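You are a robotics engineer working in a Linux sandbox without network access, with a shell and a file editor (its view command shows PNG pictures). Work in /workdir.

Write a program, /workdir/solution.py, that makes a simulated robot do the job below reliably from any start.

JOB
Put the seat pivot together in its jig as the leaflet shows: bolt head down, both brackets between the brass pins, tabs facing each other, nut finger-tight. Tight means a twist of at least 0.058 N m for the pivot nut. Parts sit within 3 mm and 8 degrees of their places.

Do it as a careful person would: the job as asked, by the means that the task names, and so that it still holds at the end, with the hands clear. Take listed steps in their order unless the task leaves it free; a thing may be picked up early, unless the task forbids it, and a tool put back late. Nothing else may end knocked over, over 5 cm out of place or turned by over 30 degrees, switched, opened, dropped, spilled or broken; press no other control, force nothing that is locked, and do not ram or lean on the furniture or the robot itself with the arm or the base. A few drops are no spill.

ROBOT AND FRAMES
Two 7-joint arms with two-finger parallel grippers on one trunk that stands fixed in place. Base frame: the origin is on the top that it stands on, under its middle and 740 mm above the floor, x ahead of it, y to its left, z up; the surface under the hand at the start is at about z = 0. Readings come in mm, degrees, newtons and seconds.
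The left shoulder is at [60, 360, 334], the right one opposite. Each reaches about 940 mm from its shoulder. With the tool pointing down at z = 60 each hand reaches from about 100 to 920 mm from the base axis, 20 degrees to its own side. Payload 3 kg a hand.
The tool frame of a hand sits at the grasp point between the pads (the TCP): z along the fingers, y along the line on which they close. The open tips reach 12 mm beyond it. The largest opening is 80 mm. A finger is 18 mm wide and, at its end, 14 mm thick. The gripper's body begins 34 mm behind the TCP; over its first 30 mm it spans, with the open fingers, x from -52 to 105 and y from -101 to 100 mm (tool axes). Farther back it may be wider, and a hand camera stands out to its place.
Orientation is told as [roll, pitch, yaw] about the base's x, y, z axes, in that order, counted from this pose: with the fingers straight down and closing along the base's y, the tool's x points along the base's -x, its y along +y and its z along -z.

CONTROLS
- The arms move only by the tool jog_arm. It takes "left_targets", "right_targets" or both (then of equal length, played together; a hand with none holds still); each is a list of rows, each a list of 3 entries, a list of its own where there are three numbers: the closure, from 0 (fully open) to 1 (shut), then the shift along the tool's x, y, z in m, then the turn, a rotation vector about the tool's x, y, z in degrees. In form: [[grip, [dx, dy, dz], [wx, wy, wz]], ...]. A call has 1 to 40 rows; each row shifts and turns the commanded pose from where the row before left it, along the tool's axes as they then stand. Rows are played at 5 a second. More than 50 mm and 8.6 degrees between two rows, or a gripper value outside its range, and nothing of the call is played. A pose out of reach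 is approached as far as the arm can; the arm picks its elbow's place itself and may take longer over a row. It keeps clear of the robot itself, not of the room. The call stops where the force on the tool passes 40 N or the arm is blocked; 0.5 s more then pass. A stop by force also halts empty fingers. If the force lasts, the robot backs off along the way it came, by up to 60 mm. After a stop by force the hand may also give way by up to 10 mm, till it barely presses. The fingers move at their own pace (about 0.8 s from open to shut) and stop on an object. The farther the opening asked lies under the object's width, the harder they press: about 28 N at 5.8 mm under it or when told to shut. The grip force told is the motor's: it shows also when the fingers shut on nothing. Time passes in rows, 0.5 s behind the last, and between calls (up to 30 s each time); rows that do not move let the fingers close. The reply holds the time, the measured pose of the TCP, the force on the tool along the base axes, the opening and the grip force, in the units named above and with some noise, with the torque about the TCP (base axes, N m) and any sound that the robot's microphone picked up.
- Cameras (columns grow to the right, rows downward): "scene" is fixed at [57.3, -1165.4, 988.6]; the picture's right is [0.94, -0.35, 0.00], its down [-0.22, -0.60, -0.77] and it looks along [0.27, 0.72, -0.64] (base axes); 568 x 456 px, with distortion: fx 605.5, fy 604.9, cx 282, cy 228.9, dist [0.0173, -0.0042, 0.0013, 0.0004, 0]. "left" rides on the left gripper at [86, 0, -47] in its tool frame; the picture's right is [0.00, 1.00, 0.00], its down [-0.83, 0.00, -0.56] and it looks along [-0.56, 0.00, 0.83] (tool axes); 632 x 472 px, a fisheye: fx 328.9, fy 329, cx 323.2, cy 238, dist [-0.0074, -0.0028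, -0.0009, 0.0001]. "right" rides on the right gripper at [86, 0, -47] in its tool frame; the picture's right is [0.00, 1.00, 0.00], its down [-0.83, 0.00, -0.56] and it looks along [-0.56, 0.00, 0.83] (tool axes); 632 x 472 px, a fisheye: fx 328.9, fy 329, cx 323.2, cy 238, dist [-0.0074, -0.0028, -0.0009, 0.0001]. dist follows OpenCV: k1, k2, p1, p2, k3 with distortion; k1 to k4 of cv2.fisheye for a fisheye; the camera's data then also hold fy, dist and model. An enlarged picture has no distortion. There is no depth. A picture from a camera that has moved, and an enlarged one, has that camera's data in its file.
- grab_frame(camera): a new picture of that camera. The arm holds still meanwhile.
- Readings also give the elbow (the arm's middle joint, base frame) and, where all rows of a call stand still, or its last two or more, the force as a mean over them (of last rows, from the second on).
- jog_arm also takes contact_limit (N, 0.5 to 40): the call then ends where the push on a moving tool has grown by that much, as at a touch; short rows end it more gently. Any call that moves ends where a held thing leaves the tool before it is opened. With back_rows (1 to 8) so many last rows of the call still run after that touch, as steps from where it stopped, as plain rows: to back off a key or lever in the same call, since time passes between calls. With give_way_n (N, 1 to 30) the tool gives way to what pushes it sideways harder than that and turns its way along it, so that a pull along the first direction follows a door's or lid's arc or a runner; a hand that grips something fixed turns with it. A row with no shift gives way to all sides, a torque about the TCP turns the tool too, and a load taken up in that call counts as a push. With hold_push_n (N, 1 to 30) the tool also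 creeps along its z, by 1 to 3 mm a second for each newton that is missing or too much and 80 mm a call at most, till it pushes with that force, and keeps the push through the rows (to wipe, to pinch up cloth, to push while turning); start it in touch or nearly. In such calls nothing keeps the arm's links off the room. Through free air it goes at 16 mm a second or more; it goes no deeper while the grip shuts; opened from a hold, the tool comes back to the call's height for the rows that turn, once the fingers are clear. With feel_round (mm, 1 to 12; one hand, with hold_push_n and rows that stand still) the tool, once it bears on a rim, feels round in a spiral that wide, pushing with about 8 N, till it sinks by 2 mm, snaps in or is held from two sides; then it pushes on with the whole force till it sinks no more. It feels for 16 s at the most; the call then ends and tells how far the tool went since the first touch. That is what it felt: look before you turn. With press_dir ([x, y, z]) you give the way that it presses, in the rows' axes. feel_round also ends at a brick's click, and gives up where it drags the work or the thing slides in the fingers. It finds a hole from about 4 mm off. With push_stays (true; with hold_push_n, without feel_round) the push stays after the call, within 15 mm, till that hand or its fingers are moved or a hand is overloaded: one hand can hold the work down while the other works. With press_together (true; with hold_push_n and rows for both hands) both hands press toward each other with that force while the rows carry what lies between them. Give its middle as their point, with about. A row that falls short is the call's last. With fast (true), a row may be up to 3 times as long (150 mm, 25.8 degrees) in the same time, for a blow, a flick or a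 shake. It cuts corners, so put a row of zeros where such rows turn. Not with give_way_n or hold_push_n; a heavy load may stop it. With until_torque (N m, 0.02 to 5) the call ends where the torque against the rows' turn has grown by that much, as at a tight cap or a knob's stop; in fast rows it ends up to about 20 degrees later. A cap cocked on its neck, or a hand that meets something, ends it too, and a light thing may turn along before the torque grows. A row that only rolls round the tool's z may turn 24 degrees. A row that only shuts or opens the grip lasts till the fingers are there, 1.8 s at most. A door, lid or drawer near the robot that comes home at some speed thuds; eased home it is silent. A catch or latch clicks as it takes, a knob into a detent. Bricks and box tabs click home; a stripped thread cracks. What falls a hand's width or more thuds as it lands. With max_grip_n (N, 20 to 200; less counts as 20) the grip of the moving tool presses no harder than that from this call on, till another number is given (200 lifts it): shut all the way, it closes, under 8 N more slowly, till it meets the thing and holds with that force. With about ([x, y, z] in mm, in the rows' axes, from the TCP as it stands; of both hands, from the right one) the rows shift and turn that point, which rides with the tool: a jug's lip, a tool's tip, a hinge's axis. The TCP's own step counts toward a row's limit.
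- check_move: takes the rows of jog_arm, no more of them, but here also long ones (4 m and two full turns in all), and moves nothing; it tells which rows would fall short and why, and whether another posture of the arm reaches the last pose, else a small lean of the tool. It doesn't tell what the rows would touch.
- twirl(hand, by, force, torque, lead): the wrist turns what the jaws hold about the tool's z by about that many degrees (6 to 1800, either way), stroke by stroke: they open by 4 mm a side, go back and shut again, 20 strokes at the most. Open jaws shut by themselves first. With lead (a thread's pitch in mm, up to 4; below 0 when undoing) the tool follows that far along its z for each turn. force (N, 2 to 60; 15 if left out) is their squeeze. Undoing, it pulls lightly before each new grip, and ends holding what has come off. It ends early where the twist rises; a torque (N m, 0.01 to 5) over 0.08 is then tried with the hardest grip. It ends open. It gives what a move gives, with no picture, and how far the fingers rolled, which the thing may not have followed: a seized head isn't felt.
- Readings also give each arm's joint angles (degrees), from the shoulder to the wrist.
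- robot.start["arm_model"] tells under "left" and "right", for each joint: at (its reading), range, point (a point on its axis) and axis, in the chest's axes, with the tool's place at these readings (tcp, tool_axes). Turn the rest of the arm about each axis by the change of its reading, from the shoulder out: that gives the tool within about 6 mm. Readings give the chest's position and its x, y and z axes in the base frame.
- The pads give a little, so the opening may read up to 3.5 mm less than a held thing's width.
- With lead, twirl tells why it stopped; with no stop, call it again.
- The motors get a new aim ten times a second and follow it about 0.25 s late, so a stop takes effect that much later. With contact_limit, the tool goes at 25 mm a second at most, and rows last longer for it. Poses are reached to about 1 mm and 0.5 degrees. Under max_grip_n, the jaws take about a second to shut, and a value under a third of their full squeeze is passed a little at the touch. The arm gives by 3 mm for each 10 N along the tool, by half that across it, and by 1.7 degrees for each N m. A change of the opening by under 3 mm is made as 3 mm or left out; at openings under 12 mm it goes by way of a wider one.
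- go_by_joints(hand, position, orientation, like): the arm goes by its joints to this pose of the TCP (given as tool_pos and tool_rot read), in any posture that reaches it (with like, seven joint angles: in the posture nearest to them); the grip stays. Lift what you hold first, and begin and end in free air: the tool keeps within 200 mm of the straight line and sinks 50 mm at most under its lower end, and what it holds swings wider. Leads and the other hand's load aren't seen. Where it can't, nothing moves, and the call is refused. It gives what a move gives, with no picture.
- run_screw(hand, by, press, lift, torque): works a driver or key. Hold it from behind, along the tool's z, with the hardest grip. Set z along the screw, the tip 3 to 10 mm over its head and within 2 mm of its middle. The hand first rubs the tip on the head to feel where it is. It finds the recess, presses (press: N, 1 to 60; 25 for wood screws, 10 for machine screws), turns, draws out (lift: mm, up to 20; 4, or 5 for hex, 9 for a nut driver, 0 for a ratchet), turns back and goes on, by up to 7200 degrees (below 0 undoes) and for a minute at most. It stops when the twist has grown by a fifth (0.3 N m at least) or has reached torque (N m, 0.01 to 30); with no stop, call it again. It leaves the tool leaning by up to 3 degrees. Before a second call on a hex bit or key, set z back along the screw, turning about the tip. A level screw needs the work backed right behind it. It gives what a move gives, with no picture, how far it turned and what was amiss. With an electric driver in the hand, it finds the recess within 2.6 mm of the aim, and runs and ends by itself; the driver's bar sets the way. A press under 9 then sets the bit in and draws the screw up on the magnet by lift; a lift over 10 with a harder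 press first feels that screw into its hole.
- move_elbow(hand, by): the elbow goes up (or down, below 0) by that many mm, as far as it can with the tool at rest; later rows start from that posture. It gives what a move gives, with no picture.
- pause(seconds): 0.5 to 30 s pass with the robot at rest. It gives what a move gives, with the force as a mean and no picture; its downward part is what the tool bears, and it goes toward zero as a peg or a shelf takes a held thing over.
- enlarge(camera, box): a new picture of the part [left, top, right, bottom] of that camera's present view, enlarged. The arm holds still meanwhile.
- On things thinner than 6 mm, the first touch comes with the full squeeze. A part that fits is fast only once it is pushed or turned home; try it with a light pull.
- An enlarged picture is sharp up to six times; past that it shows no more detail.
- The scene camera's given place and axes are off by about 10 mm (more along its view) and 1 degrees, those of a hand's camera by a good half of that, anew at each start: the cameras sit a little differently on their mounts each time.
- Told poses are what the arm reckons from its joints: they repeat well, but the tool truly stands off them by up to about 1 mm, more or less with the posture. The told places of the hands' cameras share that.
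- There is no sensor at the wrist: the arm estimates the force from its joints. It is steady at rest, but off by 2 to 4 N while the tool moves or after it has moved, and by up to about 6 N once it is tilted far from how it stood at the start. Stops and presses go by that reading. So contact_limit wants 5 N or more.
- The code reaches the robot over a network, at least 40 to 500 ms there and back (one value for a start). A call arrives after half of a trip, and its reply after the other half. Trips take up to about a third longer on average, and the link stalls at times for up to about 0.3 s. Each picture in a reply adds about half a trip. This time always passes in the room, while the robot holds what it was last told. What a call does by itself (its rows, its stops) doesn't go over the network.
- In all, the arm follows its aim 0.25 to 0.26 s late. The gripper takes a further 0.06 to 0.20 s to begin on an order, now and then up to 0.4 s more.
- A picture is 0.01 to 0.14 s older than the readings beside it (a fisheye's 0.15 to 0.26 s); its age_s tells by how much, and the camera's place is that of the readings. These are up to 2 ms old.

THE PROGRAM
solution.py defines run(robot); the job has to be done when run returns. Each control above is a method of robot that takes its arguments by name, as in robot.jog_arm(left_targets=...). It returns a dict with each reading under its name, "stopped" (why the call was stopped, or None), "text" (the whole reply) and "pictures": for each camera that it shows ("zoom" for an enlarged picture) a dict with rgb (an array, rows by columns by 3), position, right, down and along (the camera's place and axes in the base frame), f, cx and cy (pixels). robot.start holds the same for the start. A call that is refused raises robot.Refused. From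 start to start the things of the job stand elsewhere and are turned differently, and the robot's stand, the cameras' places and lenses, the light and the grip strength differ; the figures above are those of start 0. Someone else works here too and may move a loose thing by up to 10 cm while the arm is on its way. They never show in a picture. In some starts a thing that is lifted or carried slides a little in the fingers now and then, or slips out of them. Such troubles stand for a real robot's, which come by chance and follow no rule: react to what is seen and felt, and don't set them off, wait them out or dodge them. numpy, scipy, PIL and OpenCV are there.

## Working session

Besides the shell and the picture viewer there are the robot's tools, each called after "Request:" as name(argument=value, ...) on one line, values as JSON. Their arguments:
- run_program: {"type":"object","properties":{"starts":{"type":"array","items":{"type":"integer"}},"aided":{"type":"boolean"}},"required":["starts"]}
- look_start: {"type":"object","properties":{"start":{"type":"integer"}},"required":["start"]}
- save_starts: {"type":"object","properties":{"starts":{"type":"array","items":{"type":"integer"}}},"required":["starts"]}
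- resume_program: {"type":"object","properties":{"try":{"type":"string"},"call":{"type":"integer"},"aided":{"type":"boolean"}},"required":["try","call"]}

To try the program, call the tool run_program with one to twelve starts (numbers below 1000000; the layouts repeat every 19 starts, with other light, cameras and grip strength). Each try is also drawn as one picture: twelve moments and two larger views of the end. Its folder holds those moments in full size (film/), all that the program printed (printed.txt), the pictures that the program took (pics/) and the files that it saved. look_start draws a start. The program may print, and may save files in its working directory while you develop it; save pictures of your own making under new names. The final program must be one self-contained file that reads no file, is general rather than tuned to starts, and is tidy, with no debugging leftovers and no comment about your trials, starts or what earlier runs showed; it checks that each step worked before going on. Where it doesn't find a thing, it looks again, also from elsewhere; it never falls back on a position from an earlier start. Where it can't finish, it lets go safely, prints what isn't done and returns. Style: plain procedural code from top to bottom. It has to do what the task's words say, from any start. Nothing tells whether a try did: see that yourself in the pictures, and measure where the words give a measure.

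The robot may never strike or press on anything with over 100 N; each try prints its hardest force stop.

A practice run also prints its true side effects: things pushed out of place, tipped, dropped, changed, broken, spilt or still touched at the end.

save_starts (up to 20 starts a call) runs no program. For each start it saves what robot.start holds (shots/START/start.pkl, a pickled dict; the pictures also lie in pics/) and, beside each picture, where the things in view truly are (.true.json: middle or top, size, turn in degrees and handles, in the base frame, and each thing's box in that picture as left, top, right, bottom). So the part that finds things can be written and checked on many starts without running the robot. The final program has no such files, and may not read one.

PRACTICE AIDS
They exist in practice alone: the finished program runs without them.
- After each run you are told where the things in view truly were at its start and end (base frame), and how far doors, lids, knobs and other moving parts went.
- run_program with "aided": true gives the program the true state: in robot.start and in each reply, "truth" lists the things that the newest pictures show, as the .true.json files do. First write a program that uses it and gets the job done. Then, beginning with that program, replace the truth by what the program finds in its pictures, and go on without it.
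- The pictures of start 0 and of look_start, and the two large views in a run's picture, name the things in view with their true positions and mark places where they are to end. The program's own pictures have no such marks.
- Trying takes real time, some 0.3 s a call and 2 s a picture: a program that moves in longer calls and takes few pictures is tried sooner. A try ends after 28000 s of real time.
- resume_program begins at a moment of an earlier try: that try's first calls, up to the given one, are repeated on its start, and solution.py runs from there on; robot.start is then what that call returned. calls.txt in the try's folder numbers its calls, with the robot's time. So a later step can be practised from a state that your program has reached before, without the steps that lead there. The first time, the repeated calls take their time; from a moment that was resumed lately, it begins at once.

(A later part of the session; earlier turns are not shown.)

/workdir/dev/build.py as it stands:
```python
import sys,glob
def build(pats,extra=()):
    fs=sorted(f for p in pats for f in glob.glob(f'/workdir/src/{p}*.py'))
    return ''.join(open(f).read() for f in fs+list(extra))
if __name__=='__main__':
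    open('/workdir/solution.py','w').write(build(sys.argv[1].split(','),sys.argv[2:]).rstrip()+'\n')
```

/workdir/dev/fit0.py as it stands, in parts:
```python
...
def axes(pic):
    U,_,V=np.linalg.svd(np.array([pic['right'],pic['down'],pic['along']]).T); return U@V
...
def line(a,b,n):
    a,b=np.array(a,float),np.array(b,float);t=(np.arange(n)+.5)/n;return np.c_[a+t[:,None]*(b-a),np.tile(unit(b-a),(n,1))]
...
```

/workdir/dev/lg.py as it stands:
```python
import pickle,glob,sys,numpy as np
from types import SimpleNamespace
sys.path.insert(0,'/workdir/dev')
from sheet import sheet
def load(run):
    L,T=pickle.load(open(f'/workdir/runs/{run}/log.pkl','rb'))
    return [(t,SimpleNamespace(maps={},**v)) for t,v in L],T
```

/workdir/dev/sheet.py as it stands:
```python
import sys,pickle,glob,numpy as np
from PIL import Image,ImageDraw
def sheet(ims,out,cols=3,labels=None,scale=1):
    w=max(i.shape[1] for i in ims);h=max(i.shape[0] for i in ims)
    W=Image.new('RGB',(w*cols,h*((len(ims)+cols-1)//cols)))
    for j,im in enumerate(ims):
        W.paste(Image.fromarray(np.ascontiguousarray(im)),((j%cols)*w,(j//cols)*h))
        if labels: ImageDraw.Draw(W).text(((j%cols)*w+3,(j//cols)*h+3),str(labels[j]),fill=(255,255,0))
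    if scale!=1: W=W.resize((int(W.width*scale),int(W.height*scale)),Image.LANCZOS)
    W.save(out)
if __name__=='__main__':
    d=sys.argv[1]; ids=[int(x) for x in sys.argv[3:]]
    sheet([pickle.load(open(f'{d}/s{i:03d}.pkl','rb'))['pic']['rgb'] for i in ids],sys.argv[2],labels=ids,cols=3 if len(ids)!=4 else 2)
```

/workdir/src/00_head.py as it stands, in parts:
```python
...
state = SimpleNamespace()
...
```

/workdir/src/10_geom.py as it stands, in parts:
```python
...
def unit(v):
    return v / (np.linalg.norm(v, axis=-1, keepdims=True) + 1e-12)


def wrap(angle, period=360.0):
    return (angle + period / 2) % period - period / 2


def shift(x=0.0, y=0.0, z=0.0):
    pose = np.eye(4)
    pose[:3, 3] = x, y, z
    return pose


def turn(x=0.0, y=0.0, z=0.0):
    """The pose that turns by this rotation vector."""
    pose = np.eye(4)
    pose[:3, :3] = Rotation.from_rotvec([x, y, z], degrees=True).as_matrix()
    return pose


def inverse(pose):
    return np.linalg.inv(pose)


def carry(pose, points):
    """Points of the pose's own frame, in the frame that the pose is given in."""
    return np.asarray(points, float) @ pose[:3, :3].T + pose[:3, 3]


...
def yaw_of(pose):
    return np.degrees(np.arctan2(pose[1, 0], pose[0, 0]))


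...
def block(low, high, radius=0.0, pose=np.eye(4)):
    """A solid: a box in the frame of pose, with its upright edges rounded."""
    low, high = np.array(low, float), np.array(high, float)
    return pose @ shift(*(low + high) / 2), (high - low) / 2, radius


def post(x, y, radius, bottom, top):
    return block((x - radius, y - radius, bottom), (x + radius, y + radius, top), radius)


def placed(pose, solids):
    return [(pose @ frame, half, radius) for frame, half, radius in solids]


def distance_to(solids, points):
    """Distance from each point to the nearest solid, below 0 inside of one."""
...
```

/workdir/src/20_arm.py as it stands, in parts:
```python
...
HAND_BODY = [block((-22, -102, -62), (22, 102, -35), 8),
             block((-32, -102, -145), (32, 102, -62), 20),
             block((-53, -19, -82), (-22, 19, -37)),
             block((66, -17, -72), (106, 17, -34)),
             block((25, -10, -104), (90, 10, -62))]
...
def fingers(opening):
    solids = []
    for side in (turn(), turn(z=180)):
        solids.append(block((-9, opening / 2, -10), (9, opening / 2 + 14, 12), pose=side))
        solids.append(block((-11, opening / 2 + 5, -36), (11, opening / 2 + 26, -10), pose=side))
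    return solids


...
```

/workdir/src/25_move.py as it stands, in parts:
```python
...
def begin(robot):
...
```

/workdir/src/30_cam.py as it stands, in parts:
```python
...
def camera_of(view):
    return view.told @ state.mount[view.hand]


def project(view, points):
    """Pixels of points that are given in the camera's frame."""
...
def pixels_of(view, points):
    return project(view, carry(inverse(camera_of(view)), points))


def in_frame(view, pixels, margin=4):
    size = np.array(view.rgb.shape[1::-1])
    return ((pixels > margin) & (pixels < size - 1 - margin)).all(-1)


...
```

View /workdir/v/a.png

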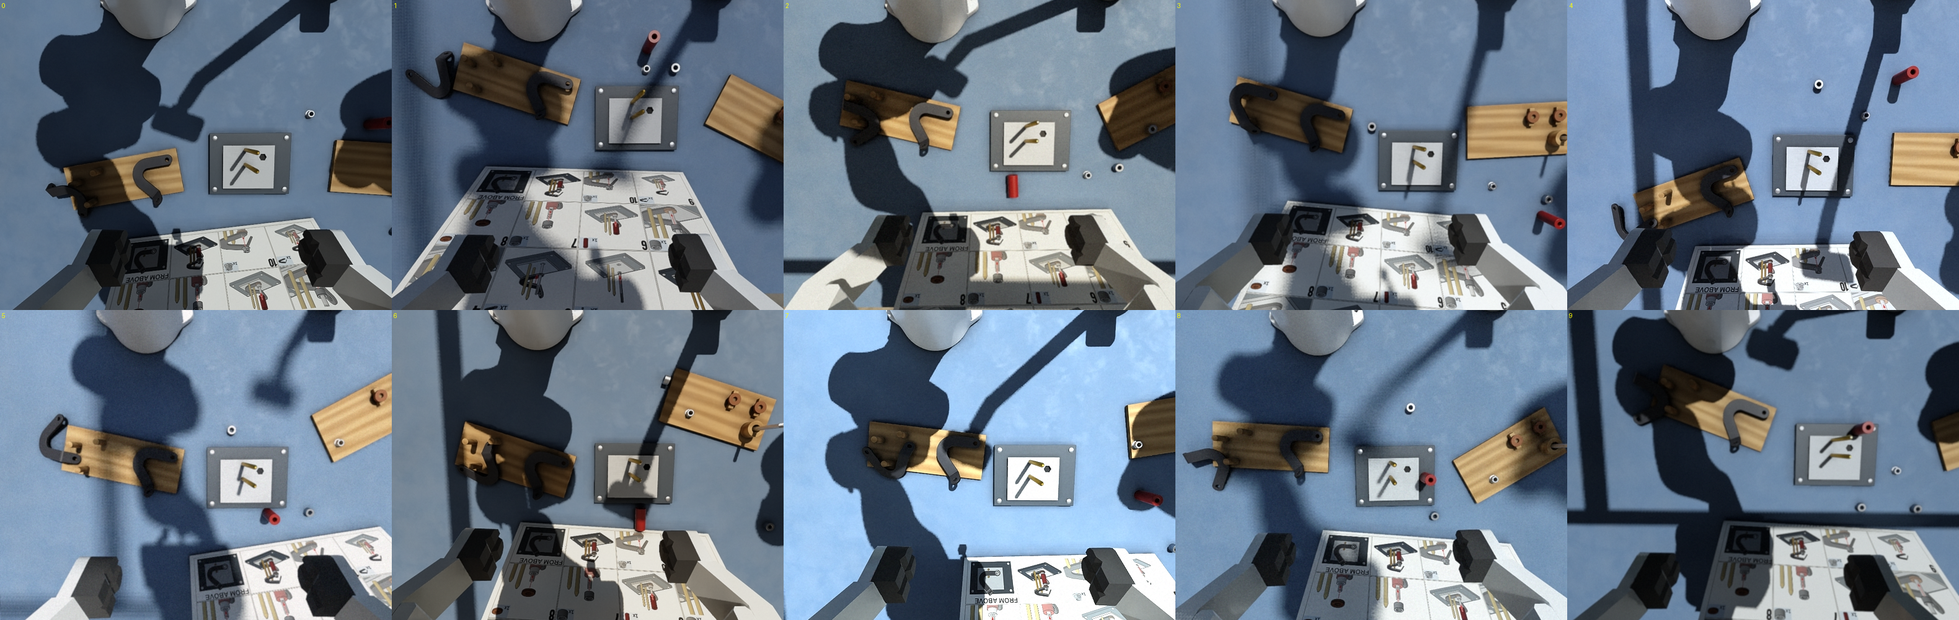

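View /workdir/v/b.png

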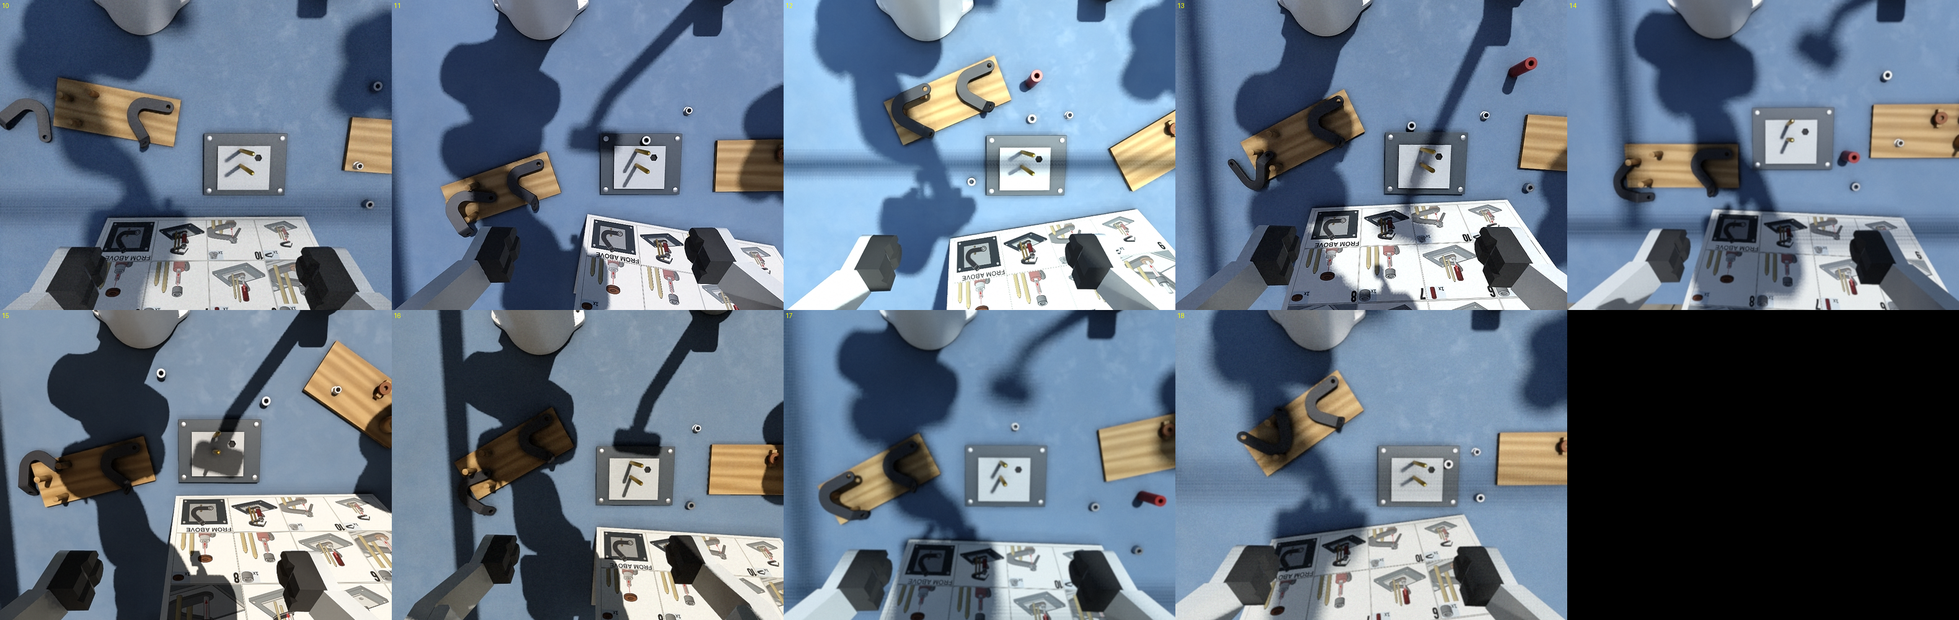

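```bash
cd /workdir/src; cat > 15_shapes.py <<'E'
# ---------------------------------------------------------------- shapes of the things
#
# Each kind of thing has SOLIDS, to keep clear of, and EDGES, to be found in pictures.
# A row of edges holds a point, the tangent there, the normals of the two faces that
# meet there, and 1 if it shows only as the outline of a round face.

UP = np.array([0.0, 0.0, 1.0])


def edge_rows(points, tangents, first, second, smooth=0.0):
    parts = np.broadcast_arrays(points, unit(np.asarray(tangents, float)), first, second)
    return np.c_[np.hstack(parts), np.full(len(points), smooth)]


def moved_edges(pose, edges):
    turned = (edges[:, 3:12].reshape(-1, 3) @ pose[:3, :3].T).reshape(-1, 9)
    return np.c_[carry(pose, edges[:, :3]), turned, edges[:, 12]]


def arc(middle, radius, start, end, count):
    angles = np.radians(np.linspace(start, end, count))
    return np.asarray(middle) + radius * np.c_[np.cos(angles), np.sin(angles)]


def rim(corners, height, spacing, face=UP):
    """Edges along a level line of corners that has the material on its left."""
    corners = np.c_[np.asarray(corners, float), np.full(len(corners), height)]
    along = np.r_[0, np.cumsum(np.linalg.norm(np.diff(corners, axis=0), axis=1))]
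    count = max(2, round(along[-1] / spacing))
    marks = (np.arange(count) + 0.5) * along[-1] / count
    points = np.stack([np.interp(marks, along, column) for column in corners.T], 1)
    tangents = unit(np.diff(corners, axis=0))[np.searchsorted(along, marks) - 1]
    return edge_rows(points, tangents, np.cross(tangents, UP), face)


def slab(corners, bottom, top, spacing):
    return np.vstack([rim(corners, top, spacing), rim(corners, bottom, spacing, -UP)])


def rectangle(x0, y0, x1, y1):
    return [(x0, y0), (x1, y0), (x1, y1), (x0, y1), (x0, y0)]


def lathe(profile, spacing, x=0.0, y=0.0):
    """Edges of a round thing. The (radius, height) profile has the material on its left."""
    profile = np.array(profile, float)
    runs = np.diff(profile, axis=0)
    normals = unit(np.c_[runs[:, 1], -runs[:, 0]])

    def swept(pair, degrees):
        return np.c_[pair[0] * np.cos(np.radians(degrees)), pair[0] * np.sin(np.radians(degrees)),
                     np.full(len(degrees), pair[1])]

    rows = []
    for i in range(1, len(runs)):
        round_ = np.linspace(0, 360, max(10, round(6.28 * profile[i, 0] / spacing)), False)
        rows.append(edge_rows(swept(profile[i], round_), swept((1, 0), round_ + 90),
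                              swept(normals[i - 1], round_), swept(normals[i], round_)))
    round_ = np.arange(0, 360, 6.0)
    for start, run, normal in zip(profile, runs, normals):
        if run[1] > 3.5:
            count = int(np.clip(run[1] / spacing, 2, 20))
            for part in (np.arange(count) + 0.5) / count:
                rows.append(edge_rows(swept(start + part * run, round_), swept(run, round_),
                                      swept(normal, round_ - 3), swept(normal, round_ + 3), 1))
    return moved_edges(shift(x, y), np.vstack(rows))


def ring(radius, height, bevel, mouth):
    """Edges of a ring with a countersunk bore, about its middle."""
    half, sink = height / 2, mouth - 4.3
    upper = [(radius, half - bevel), (radius - bevel, half), (mouth, half),
             (4.3, half - sink)]
    lower = [(r, -z) for r, z in upper[::-1]]
    return lathe([(4.3, 0)] + lower + upper + [(4.3, 0)], 1.3)


def hexagon(radius):
    return arc((0, 0), radius, 0, 360, 7)


def hex_corners(radius, bottom, top):
    """The upright edges of a hexagon."""
    heights = np.linspace(bottom, top, 5)[1:-1]
    return np.vstack([edge_rows(np.c_[np.tile(arc((0, 0), radius, a, a, 1), (3, 1)), heights], UP,
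                                turn(z=a - 30)[:3, 0], turn(z=a + 30)[:3, 0])
                      for a in range(0, 360, 60)])


# The brackets: a strip that runs from the pivot hole along x, bends round to the left and
# ends in a tab. The origin is in the middle of the hole.
STRIP, THICK, LEG, BEND, SWEEP, SECOND_LEG, NECK = 10.5, 4.0, 42.0, 24.0, 130.0, 38.0, 9.0
TAB_SLOPE, TAB_LENGTH = 60.0, 22.0


def on_strip(length):
    """The pose on a bracket's middle line this far from the hole, with x along the line."""
    angle = np.clip(np.degrees((length - LEG) / BEND), 0, SWEEP)
    beyond = max(0.0, length - LEG - np.radians(SWEEP) * BEND)
    return shift(min(length, LEG), BEND) @ turn(z=angle) @ shift(beyond, -BEND)


def bracket(tab_way):
    """Edges and solids of the bracket whose tab points up (1) or down (-1)."""
    bent = LEG + np.radians(SWEEP) * BEND
    end = bent + SECOND_LEG
    lengths = np.r_[np.linspace(LEG, bent, 40), end]
    widths = np.interp(lengths, (bent, end), (STRIP, NECK))
    right = [carry(on_strip(s), (0, -w, 0))[:2] for s, w in zip(lengths, widths)]
    left = [carry(on_strip(s), (0, w, 0))[:2] for s, w in zip(lengths, widths)]
    outline = np.vstack([left[::-1], arc((0, 0), STRIP, 90, 270, 20), right])
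    tab = on_strip(end) @ turn(y=-tab_way * TAB_SLOPE)
    tab_outline = np.vstack([[(2, -NECK)], arc((TAB_LENGTH, 0), NECK, -90, 90, 20), [(2, NECK)]])
    half = THICK / 2
    edges = np.vstack([
        slab(outline, -half, half, 2.5), slab(arc((0, 0), 4.25, 360, 0, 40), -half, half, 1.2),
        moved_edges(tab, slab(tab_outline, -half, half, 2.5)),
        moved_edges(tab, slab(arc((TAB_LENGTH, 0), 4.25, 360, 0, 40), -half, half, 2.5))])
    solids = [block((-STRIP, -STRIP, -half), (LEG + STRIP, STRIP, half), STRIP),
              block((-NECK, -NECK, -half), (SECOND_LEG, NECK, half), 0, on_strip(bent)),
              block((-2, -NECK, -half), (TAB_LENGTH + NECK, NECK, half), 4, tab)]
    solids += [block((-STRIP, -STRIP, -half), (STRIP, STRIP, half), STRIP, on_strip(s))
               for s in np.linspace(LEG, bent, 7)]
    return edges, solids


# The jig's origin is on the table under the pocket, with x towards the pins.
PLATE_TOP, POCKET_FLOOR, PIN_TOP, BOLT_LENGTH = 15.8, 10.0, 112.0, 100.3
PINS = [(36.0, -15.3), (36.0, 15.3)]
SHEET = shift(y=-96.5) @ turn(x=63)
RIBS = [(-75.0, -26.0), (-20.0, -26.0)]
CUP = (-75.0, 20.0)
PEGS = []

EDGES, SOLIDS = {}, {}
EDGES["lower bracket"], SOLIDS["lower bracket"] = bracket(1)
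EDGES["upper bracket"], SOLIDS["upper bracket"] = bracket(-1)

RADIUS = {"washer": 12.0, "spacer": 8.9, "tube": 11.0, "nut": 8.5}
HEIGHT = {"washer": 4.5, "spacer": 11.0, "tube": 48.0, "nut": 9.0}
for name, bevel, mouth in (("washer", 0.4, 5.0), ("spacer", 0.5, 5.1), ("tube", 0.4, 5.3)):
    EDGES[name] = ring(RADIUS[name], HEIGHT[name], bevel, mouth)
    SOLIDS[name] = [post(0, 0, RADIUS[name], -HEIGHT[name] / 2, HEIGHT[name] / 2)]

EDGES["nut"] = np.vstack([
    lathe([(4.05, 0), (4.05, -4), (4.6, -4.5), (8.5, -4.5), (8.5, -3.3), (6.5, -2.2)], 1.3),
    lathe([(7.5, 3.8), (6.3, 4.5), (4.6, 4.5), (4.05, 4), (4.05, 0)], 1.3),
    rim(hexagon(7.5), 4.2, 1.3), rim(hexagon(7.5), -2.3, 1.3, -UP), hex_corners(7.5, -2.5, 3.9)])
SOLIDS["nut"] = [post(0, 0, 8.5, -4.5, -3), post(0, 0, 7, -3, 4.5)]

# The bolt's origin is in the middle of its tip, and its head lies towards -z.
EDGES["bolt"] = np.vstack([
    lathe([(4, -95), (4, -24), (4, -0.9), (3.1, 0), (0, 0)], 1.2),
    slab(hexagon(7.5), 0.3 - BOLT_LENGTH, -95, 1.3), hex_corners(7.5, -BOLT_LENGTH, -95)])
EDGES["bolt"] = EDGES["bolt"][np.abs(EDGES["bolt"][:, 2] + 24) > 0.01]
SOLIDS["bolt"] = [post(0, 0, 4, -95, 0), post(0, 0, 7, -BOLT_LENGTH, -95)]

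EDGES["jig"] = np.vstack(
    [rim(rectangle(-24, -24, 82, 66), PLATE_TOP, 4), rim(hexagon(7.7)[::-1], PLATE_TOP, 1.5),
     rim(rectangle(-59.7, -49.7, 109.7, 79.7), 9.8, 10)]
    + [rim(arc((x, y), 5.3, 0, 360, 30), 12, 3) for x in (-49, 99) for y in (-39, 69)]
    + [lathe([(3.9, 30), (3.9, 102)], 6, x, y) for x, y in PINS])
SOLIDS["jig"] = ([block((-60, -50, 0), (110, 80, 10)), block((-24, -24, 10), (82, 66, PLATE_TOP))]
                 + [post(x, y, 5.3, 10, 13) for x in (-49, 99) for y in (-39, 69)]
                 + [post(x, y, 4, PLATE_TOP, PIN_TOP) for x, y in PINS])

EDGES["board"] = np.vstack(
    [slab(rectangle(-110, -55, 110, 55), 0, 8, 6), rim(arc(CUP, 16, 0, 360, 40), 30, 3)]
    + [rim(rectangle(x - 5, y - 19, x + 5, y + 19), 16, 5) for x, y in RIBS])
SOLIDS["board"] = ([block((-110, -55, 0), (110, 55, 8)), post(*CUP, 16, 8, 30)]
                   + [block((x - 5, y - 19, 8), (x + 5, y + 19, 16)) for x, y in RIBS])

EDGES["rest"] = np.vstack([slab(rectangle(-122.5, -47.5, 122.5, 47.5), 0, 8, 6)]
                          + [rim(arc((x, y), 5, 0, 360, 30), top, 3) for x, y, top in PEGS])
SOLIDS["rest"] = ([block((-122.5, -47.5, 0), (122.5, 47.5, 8))]
                  + [post(x, y, 5, 8, top) for x, y, top in PEGS])

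EDGES["leaflet"] = moved_edges(SHEET, rim([(-210, 200), (-210, 0), (210, 0), (210, 200)], 0, 6))
SOLIDS["leaflet"] = [block((-211, 0, -60), (211, 298, 0), pose=SHEET),
                     block((-211, -50, 0), (211, 100, 90)), block((-211, 0, 0), (211, 100, 190))]


E
cat > 35_vision.py <<'E'
# ---------------------------------------------------------------- measuring in pictures

def tone_of(view, blur):
    """The picture's log colours, in which an edge is as strong in shade as in the sun."""
    if blur not in view.maps:
        view.maps[blur] = cv2.GaussianBlur(np.log(view.rgb.astype(np.float32) + 15), (0, 0), blur)
    return view.maps[blur]


def own_hand(view):
    return placed(view.tool, HAND_BODY[:1] + fingers(view.opening))


def hidden(solids, eye, points, depth):
    """Which points are seen from eye only through more than depth of a solid."""
    result = np.zeros(len(points), bool)
    start = points + 1.5 * unit(eye - points)
    for solid in solids:
        frame, half, _ = solid
        local = (start - frame[:3, 3]) @ frame[:3, :3]
        run = (eye - start) @ frame[:3, :3] + 1e-9
        one, two = (-half + depth - local) / run, (half - depth - local) / run
        enter = np.maximum(np.minimum(one, two).max(1), 0)
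        leave = np.minimum(np.maximum(one, two).min(1), 1)
        hit = np.flatnonzero((enter < leave) & ~result)
        if len(hit):
            parts = np.linspace(enter[hit], leave[hit], 7)[1:-1, :, None]
            inside = distance_to([solid], start[hit] + parts * (eye - start[hit]))
            result[hit] = inside.min(0) < -depth
    return result


def facing(edges, eye):
    """The edges that face the eye, which is given in their own frame."""
    sight = eye - edges[:, :3]
    first, second = (edges[:, 6:9] * sight).sum(1) > 0, (edges[:, 9:12] * sight).sum(1) > 0
    return edges[np.where(edges[:, 12] > 0, first != second, first | second)]


def shown_edges(view, kind, pose, blockers):
    """The edges of a thing at pose that this view shows, in the thing's frame."""
    eye = camera_of(view)[:3, 3]
    edges = facing(EDGES[kind], carry(inverse(pose), eye))
    points = carry(pose, edges[:, :3])
    keep = in_frame(view, pixels_of(view, points))
    edges, points = edges[keep], points[keep]
    return edges[~(hidden(placed(pose, SOLIDS[kind]), eye, points, 0.6)
                   | hidden(blockers + own_hand(view), eye, points, -0.5))]


def plan_of(view, plane, count, cell):
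    """The picture laid onto the x-y plane of a pose, and where that plane is truly seen."""
    ticks = cell * np.arange(-count, count + 1)
    grid = carry(plane, np.stack(np.broadcast_arrays(ticks[None], ticks[:, None], 0), -1))
    pixels = pixels_of(view, grid).astype(np.float32)
    eye = camera_of(view)[:3, 3]
    shrink = cell * view.focal[0] / np.linalg.norm(plane[:3, 3] - eye)
    tone = tone_of(view, float(np.clip(round(shrink * 0.8) / 2, 0.5, 6)))
    plan = cv2.remap(tone, pixels[..., 0], pixels[..., 1], cv2.INTER_LINEAR,
                     borderMode=cv2.BORDER_REPLICATE)
    coarse = grid[::3, ::3]
    covered = hidden(own_hand(view), eye, coarse.reshape(-1, 3), -0.5).reshape(coarse.shape[:2])
    covered = np.kron(covered, np.ones((3, 3), bool))[:len(ticks), :len(ticks)]
    return plan, in_frame(view, pixels, 2) & ~covered


def gradients(plan):
    """The squares and the product of the colour gradient's two components."""
    plan = cv2.GaussianBlur(plan, (0, 0), 0.6)
    gx, gy = cv2.Scharr(plan, -1, 1, 0) / 16, cv2.Scharr(plan, -1, 0, 1) / 16
    return (gx * gx).sum(2), (gx * gy).sum(2), (gy * gy).sum(2)


def edge_maps(plan, seen):
    """For twelve directions: how well each cell shows an edge that runs that way."""
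    xx, xy, yy = gradients(plan)
    strength = (xx + yy) / (xx + yy + 0.2 ** 2)
    across = np.arctan2(2 * xy, xx - yy) / 2
    maps = np.stack([strength * np.sin(across - a) ** 12 for a in np.arange(12) * np.pi / 12])
    maps = [(m + cv2.dilate(m, np.ones((3, 3)))) / 2 for m in maps.astype(np.float32)]
    maps = maps - 0.7 * np.mean(maps, 0)
    return np.where(seen, maps, 0.1).astype(np.float32)


def search(views, kind, poses, reach, cell, count=1, plane=None, blockers=None):
    """Slide the thing, in each of the poses, up to reach along a plane (a level one if none
    is given). Returns the best places as (score, pose)."""
    if plane is None:
        plane = shift(*carry(poses[0], EDGES[kind][:, :3].mean(0)))
    to_plane, slide = inverse(plane), int(np.ceil(reach / cell))
    templates = []
    for view in views:
        eye = carry(to_plane, camera_of(view)[:3, 3])
        templates.append([])
        for pose in poses:
            edges = (shown_edges(view, kind, pose, blockers) if blockers is not None else
                     facing(EDGES[kind], carry(inverse(pose), camera_of(view)[:3, 3])))
            edges = moved_edges(to_plane @ pose, edges)
            ends = np.stack([edges[:, :3], edges[:, :3] + 0.1 * edges[:, 3:6]]) - eye
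            ends = eye[:2] - ends[..., :2] * eye[2] / ends[..., 2:]
            way = np.arctan2(*(ends[1] - ends[0]).T[::-1]) * 12 / np.pi
            rows = np.c_[np.round(way) % 12, np.round(ends[0] / cell)].astype(int)
            rows = rows[np.sort(np.unique(rows, axis=0, return_index=True)[1])]
            templates[-1].append(rows[::1 + len(rows) // 130])
    size = max(np.abs(rows[:, 1:]).max(initial=0) for each in templates for rows in each)
    maps = [edge_maps(*plan_of(view, plane, size + slide, cell)) for view in views]
    found = []
    for i, pose in enumerate(poses):
        score = np.zeros((2 * slide + 1,) * 2, np.float32)
        for layers, each in zip(maps, templates):
            for way, x, y in each[i] + (0, size, size):
                score += layers[way, y:y + 2 * slide + 1, x:x + 2 * slide + 1]
        score /= max(1, sum(len(each[i]) for each in templates))
        for _ in range(min(count, 3)):
            y, x = np.unravel_index(score.argmax(), score.shape)
            found.append((float(score[y, x]), plane @ shift(cell * (x - slide), cell * (y - slide))
                          @ to_plane @ pose))
            score[max(0, y - 4):y + 5, max(0, x - 4):x + 5] = -1
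    best = []
    for score, pose in sorted(found, key=lambda pair: -pair[0]):
        if all(apart(kind, pose, other) > 3 * cell for _, other in best):
            best.append((score, pose))
            if len(best) == count:
                break
    return best


def apart(kind, one, other):
    """How far the thing's points lie apart in two poses, at the most."""
    points = EDGES[kind][::25, :3]
    return np.linalg.norm(carry(one, points) - carry(other, points), axis=1).max()


def edge_offsets(view, pixels, normals, sigma):
    """Look for edges across the model's. Returns their offsets, weights and supports."""
    blur = float(np.clip(round(sigma / 2) / 2, 1, 3))
    step = 0.6 * blur
    marks = step * np.arange(-int(3 * sigma / step) - 3, int(3 * sigma / step) + 4)
    sideways = np.c_[-normals[:, 1], normals[:, 0]]
    lines = []
    for side in (-3, -1.5, 0, 1.5, 3):
        at = pixels[:, None] + marks[:, None] * normals[:, None] + side * sideways[:, None]
        at = at.astype(np.float32)
        lines.append(cv2.remap(tone_of(view, blur), at[..., 0], at[..., 1], cv2.INTER_CUBIC,
                               borderMode=cv2.BORDER_REPLICATE))
    profile = np.mean(lines, 0)
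    slope = np.linalg.norm(profile[:, 2:] - profile[:, :-2], axis=2) * 2.1
    slant = np.linalg.norm(lines[3] - lines[1], axis=2)[:, 2:-2] * 0.83 * blur
    before, here, after = slope[:, :-2], slope[:, 1:-1], slope[:, 2:]
    peak = (here > before) & (here >= after)
    offset = marks[2:-2] + peak * step / 2 * (before - after) / np.minimum(
        before - 2 * here + after, -1e-9)
    votes = peak * here ** 2 / (here ** 2 + 0.12 ** 2 + (2.5 * slant) ** 2)
    votes *= np.exp(-offset ** 2 / (2 * sigma ** 2))
    total = votes.sum(1) + 1e-9
    mean = (votes * offset).sum(1) / total
    spread = (votes * (offset - mean[:, None]) ** 2).sum(1) / total
    return mean, total / (total + 0.2) / (1 + spread / (0.5 * sigma) ** 2), votes.max(1)


def nudged(pose, change):
    return pose @ shift(*change[:3]) @ turn(*change[3:6])


def refine(views, kind, pose, play_, start, blockers=(), mount_play=0.0, rounds=12):
    """Fit the thing's edges to those in the pictures, from at most about start mm off.

    play_ tells how far it may shift along and turn about its own axes. With mount_play
    the camera's seat on its hand is fitted too. Returns the share of the edges that
    the pictures bear out, and the pose.
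    """
    hand = views[0].hand
    mount = state.mount[hand]
    wobble = 0.25 if len(views) > 1 else 0.0
    prior = np.r_[play_, mount_play * np.array([6, 6, 6, 0.7, 0.7, 0.7]), [wobble] * 2 * len(views)]
    free = np.flatnonzero(prior)
    x, support = np.zeros(len(prior)), [0.0]
    for done in np.minimum(1, np.arange(rounds) / (rounds - 3)):
        now = nudged(pose, x)
        square, pull, support = np.diag(prior[free] ** -2.0), -x[free] / prior[free] ** 2, []
        for k, view in enumerate(views):
            edges = shown_edges(view, kind, now, list(blockers))
            if len(edges) < 8:
                continue
            seen = moved_edges(inverse(camera_of(view)) @ now, edges)
            scale = view.focal[0] / np.median(seen[:, 2])
            pixels = project(view, seen[:, :3])
            runs = (project(view, seen[:, :3] + 0.01 * seen[:, 3:6]) - pixels) / 0.01 / scale
            normals = unit(runs)[:, ::-1] * (-1, 1)
            rates = normals[:, :, None] * view.focal[0] / seen[:, 2:3, None]
            rates = np.c_[rates[..., 0], -(rates[..., 0] * seen[:, :2]).sum(1) / seen[:, 2]]
            own = rates @ (inverse(camera_of(view)) @ now)[:3, :3]
            slopes = np.zeros((len(edges), len(prior)))
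            slopes[:, :3] = rates @ (inverse(camera_of(view)) @ pose)[:3, :3]
            slopes[:, 3:6] = np.radians(np.cross(edges[:, :3], own))
            slopes[:, 6:12] = -np.c_[rates, np.radians(np.cross(seen[:, :3], rates))]
            slopes[:, 12 + 2 * k:14 + 2 * k] = scale * normals
            finest = max(1.0, 0.13 * scale)
            sigma = max(finest, start * scale) ** (1 - done) * finest ** done
            offsets, weights, votes = edge_offsets(
                view, pixels + scale * x[12 + 2 * k:14 + 2 * k], normals, sigma)
            weights *= np.minimum(1, (runs ** 2).sum(1) * 4) / sigma ** 2
            square += slopes[:, free].T @ (weights[:, None] * slopes[:, free])
            pull += slopes[:, free].T @ (weights * offsets)
            support += list(votes)
        x[free] += np.linalg.solve(square, pull)
        state.mount[hand] = nudged(mount, x[6:12])
    return float(np.sum(support) / (len(support) + 10)), nudged(pose, x)


E
cd /workdir; cat > dev/env.py <<'E'
import sys,pickle,time,os
sys.path.insert(0,'/workdir/dev')
from build import build
from lg import *
exec(compile(build(os.environ.get('PARTS','0,1,2,3,4,5,6').split(',')),'<src>','exec'))
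np.set_printoptions(precision=1,suppress=True,linewidth=170)
def setup(i):
    begin(SimpleNamespace(start=pickle.load(open(f'/workdir/shots/{i%19}/start.pkl','rb'))))
def survey_log(i): setup(i); return load('%s_start%d'%('006' if i<10 else '007',i))
def draw(view,items,blockers=(),gamma=0.7):
    im=(255*(view.rgb/255.)**gamma).astype(np.uint8).copy()
    for j,(kind,pose) in enumerate(items):
        e=shown_edges(view,kind,pose,list(blockers))
        for u in pixels_of(view,carry(pose,e[:,:3])): cv2.circle(im,(int(u[0]*16),int(u[1]*16)),16,[(0,255,0),(255,0,255),(255,255,0),(0,255,255)][j%4],-1,cv2.LINE_AA,4)
    return im
def truths(T,name): return [t for t in T if name in t['name']]
E
cat > dev/t_big.py <<'E'
from env import *
ims=[]
for i in range(19):
    L,T=survey_log(i); W=[v for t,v in L if t=='wide']; t0=time.time(); out=[]
    items=[]
    for kind,views,c,reach,yaws,cell in[('leaflet',W[1:3],(600,-150),200,range(-114,-64,2),4),('jig',W[1:3],(330,-130),200,range(0,360,4),3),('board',W[:2],(330,130),200,range(0,360,4),4),('rest',W[2:],(330,-420),200,range(0,180,4),4)]:
        res=[]
        for v in views:
            poses=[shift(*c)@turn(z=y) for y in yaws]
            plane=shift(*c,{'leaflet':0,'jig':14}.get(kind,7))
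            for s,p in search([v],kind,poses,reach,cell,3,plane): res.append(refine([v],kind,p,(10,10,0,0,0,5),5)+(s,v))
        res.sort(key=lambda r:-r[0]); s,p,s0,v=res[0]; items.append((kind,p))
        alt=[r[0] for r in res if apart(kind,r[1],p)>25]
        tr=truths(T,{'rest':'bracket rest'}.get(kind,kind))
        out.append('%s %.2f/%.2f(%.2f) %s'%(kind,s,max(alt,default=0),s0,(np.r_[p[:2,3]-tr[0]['centre'][:2],wrap(yaw_of(p)-tr[0]['yaw'],180 if kind=='rest' else 360)] if tr else np.r_[p[:2,3],yaw_of(p)]).round().astype(int)))
    print(i,' | '.join(out),round(time.time()-t0,1)); ims.append(draw(W[1],items))
sheet([ims[k] for k in(0,1,15)],'/workdir/v/a.png',3)
E
python3 dev/t_big.py
```

```text
0 leaflet 0.63/0.42(0.45) [ 0 19  0] | jig 0.71/0.33(0.54) [ 367 -121  -90] | board 0.47/0.35(0.38) [-2 -8  0] | rest 0.72/0.44(0.49) [-3  7  0] 2.3
1 leaflet 0.75/0.49(0.38) [ -3 -12   0] | jig 0.69/0.33(0.33) [ 272 -135  -90] | board 0.51/0.42(0.44) [-5 -2  0] | rest 0.79/0.52(0.59) [ 3 -7  0] 2.1
2 leaflet 0.69/0.61(0.53) [  3 -17   0] | jig 0.62/0.29(0.51) [ 318 -129  -90] | board 0.49/0.41(0.43) [-2 -6  0] | rest 0.58/0.00(0.52) [-1  4  0] 1.9
3 leaflet 0.85/0.47(0.44) [-3 -2  0] | jig 0.72/0.33(0.53) [ 364 -134  -90] | board 0.65/0.55(0.48) [-6 -4  0] | rest 0.58/0.43(0.40) [-9 -4 -1] 1.6
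4 leaflet 0.80/0.30(0.41) [ 4 -3  0] | jig 0.63/0.29(0.41) [ 369 -127  -90] | board 0.56/0.52(0.48) [ 2 -6  1] | rest 0.70/0.44(0.42) [-3  0  0] 1.6
5 leaflet 0.79/0.59(0.38) [11  5  0] | jig 0.68/0.33(0.41) [ 367 -129  -90] | board 0.53/0.47(0.48) [-2 -2  0] | rest 0.56/0.40(0.45) [5 3 0] 1.6
6 leaflet 0.75/0.53(0.46) [-1 -6 -1] | jig 0.65/0.33(0.49) [ 366 -136  -90] | board 0.51/0.43(0.45) [ 2 -3 -1] | rest 0.61/0.42(0.48) [-6 -3 -1] 1.8
7 leaflet 0.70/0.37(0.39) [-5  5 -1] | jig 0.70/0.34(0.45) [ 373 -117  -90] | board 0.63/0.52(0.45) [-4  6  0] | rest 0.62/0.31(0.41) [ 2 12  0] 2.0
8 leaflet 0.73/0.25(0.51) [1 2 2] | jig 0.65/0.35(0.35) [ 369 -183  -89] | board 0.65/0.55(0.47) [-2 -9  0] | rest 0.59/0.47(0.50) [ 4 -1  1] 1.6
9 leaflet 0.72/0.00(0.70) [ 8 -4  0] | jig 0.61/0.26(0.53) [326 -80 -90] | board 0.47/0.42(0.38) [ 3 -3  1] | rest 0.69/0.52(0.48) [ 3 -1 -1] 1.9
10 leaflet 0.84/0.66(0.48) [5 8 0] | jig 0.70/0.32(0.52) [ 370 -135  -90] | board 0.64/0.54(0.42) [ 1 -4  1] | rest 0.50/0.47(0.50) [-7 -2 -1] 1.6
11 leaflet 0.65/0.42(0.43) [ 1 15  0] | jig 0.76/0.32(0.52) [ 367 -122  -90] | board 0.68/0.55(0.44) [-5 -5  0] | rest 0.68/0.00(0.47) [-2  9  0] 1.6
12 leaflet 0.77/0.63(0.45) [6 8 0] | jig 0.76/0.34(0.37) [ 370 -134  -90] | board 0.50/0.46(0.42) [0 5 0] | rest 0.63/0.00(0.48) [ 1 -7  0] 1.7
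13 leaflet 0.73/0.70(0.53) [ 0 15  0] | jig 0.59/0.28(0.48) [ 367 -119  -90] | board 0.46/0.30(0.38) [-4 -4  0] | rest 0.71/0.00(0.43) [-5  7  0] 2.5
14 leaflet 0.77/0.00(0.49) [ 3  6 -1] | jig 0.66/0.32(0.57) [ 317 -175  -91] | board 0.59/0.47(0.39) [-2  6 -1] | rest 0.69/0.44(0.47) [-6  7  0] 2.5
15 leaflet 0.82/0.00(0.46) [ 2 -5  0] | jig 0.65/0.32(0.35) [ 318 -186  -90] | board 0.54/0.48(0.44) [-3 -5  0] | rest 0.59/0.26(0.50) [ 0 -7  0] 1.8
16 leaflet 0.82/0.67(0.49) [ 13 -13   0] | jig 0.57/0.25(0.41) [ 372 -134  -90] | board 0.47/0.39(0.38) [ 6 -4  0] | rest 0.56/0.35(0.53) [2 5 0] 2.3
17 leaflet 0.75/0.00(0.39) [-1  0  1] | jig 0.65/0.19(0.42) [ 368 -179  -90] | board 0.58/0.50(0.45) [-1 -1  0] | rest 0.51/0.43(0.50) [ 2 -3  0] 2.3
18 leaflet 0.84/0.70(0.39) [ 5 -1 -1] | jig 0.57/0.25(0.47) [ 372 -133  -90] | board 0.51/0.45(0.44) [10 -5  0] | rest 0.58/0.41(0.45) [ 1 -4  0] 2.3
```

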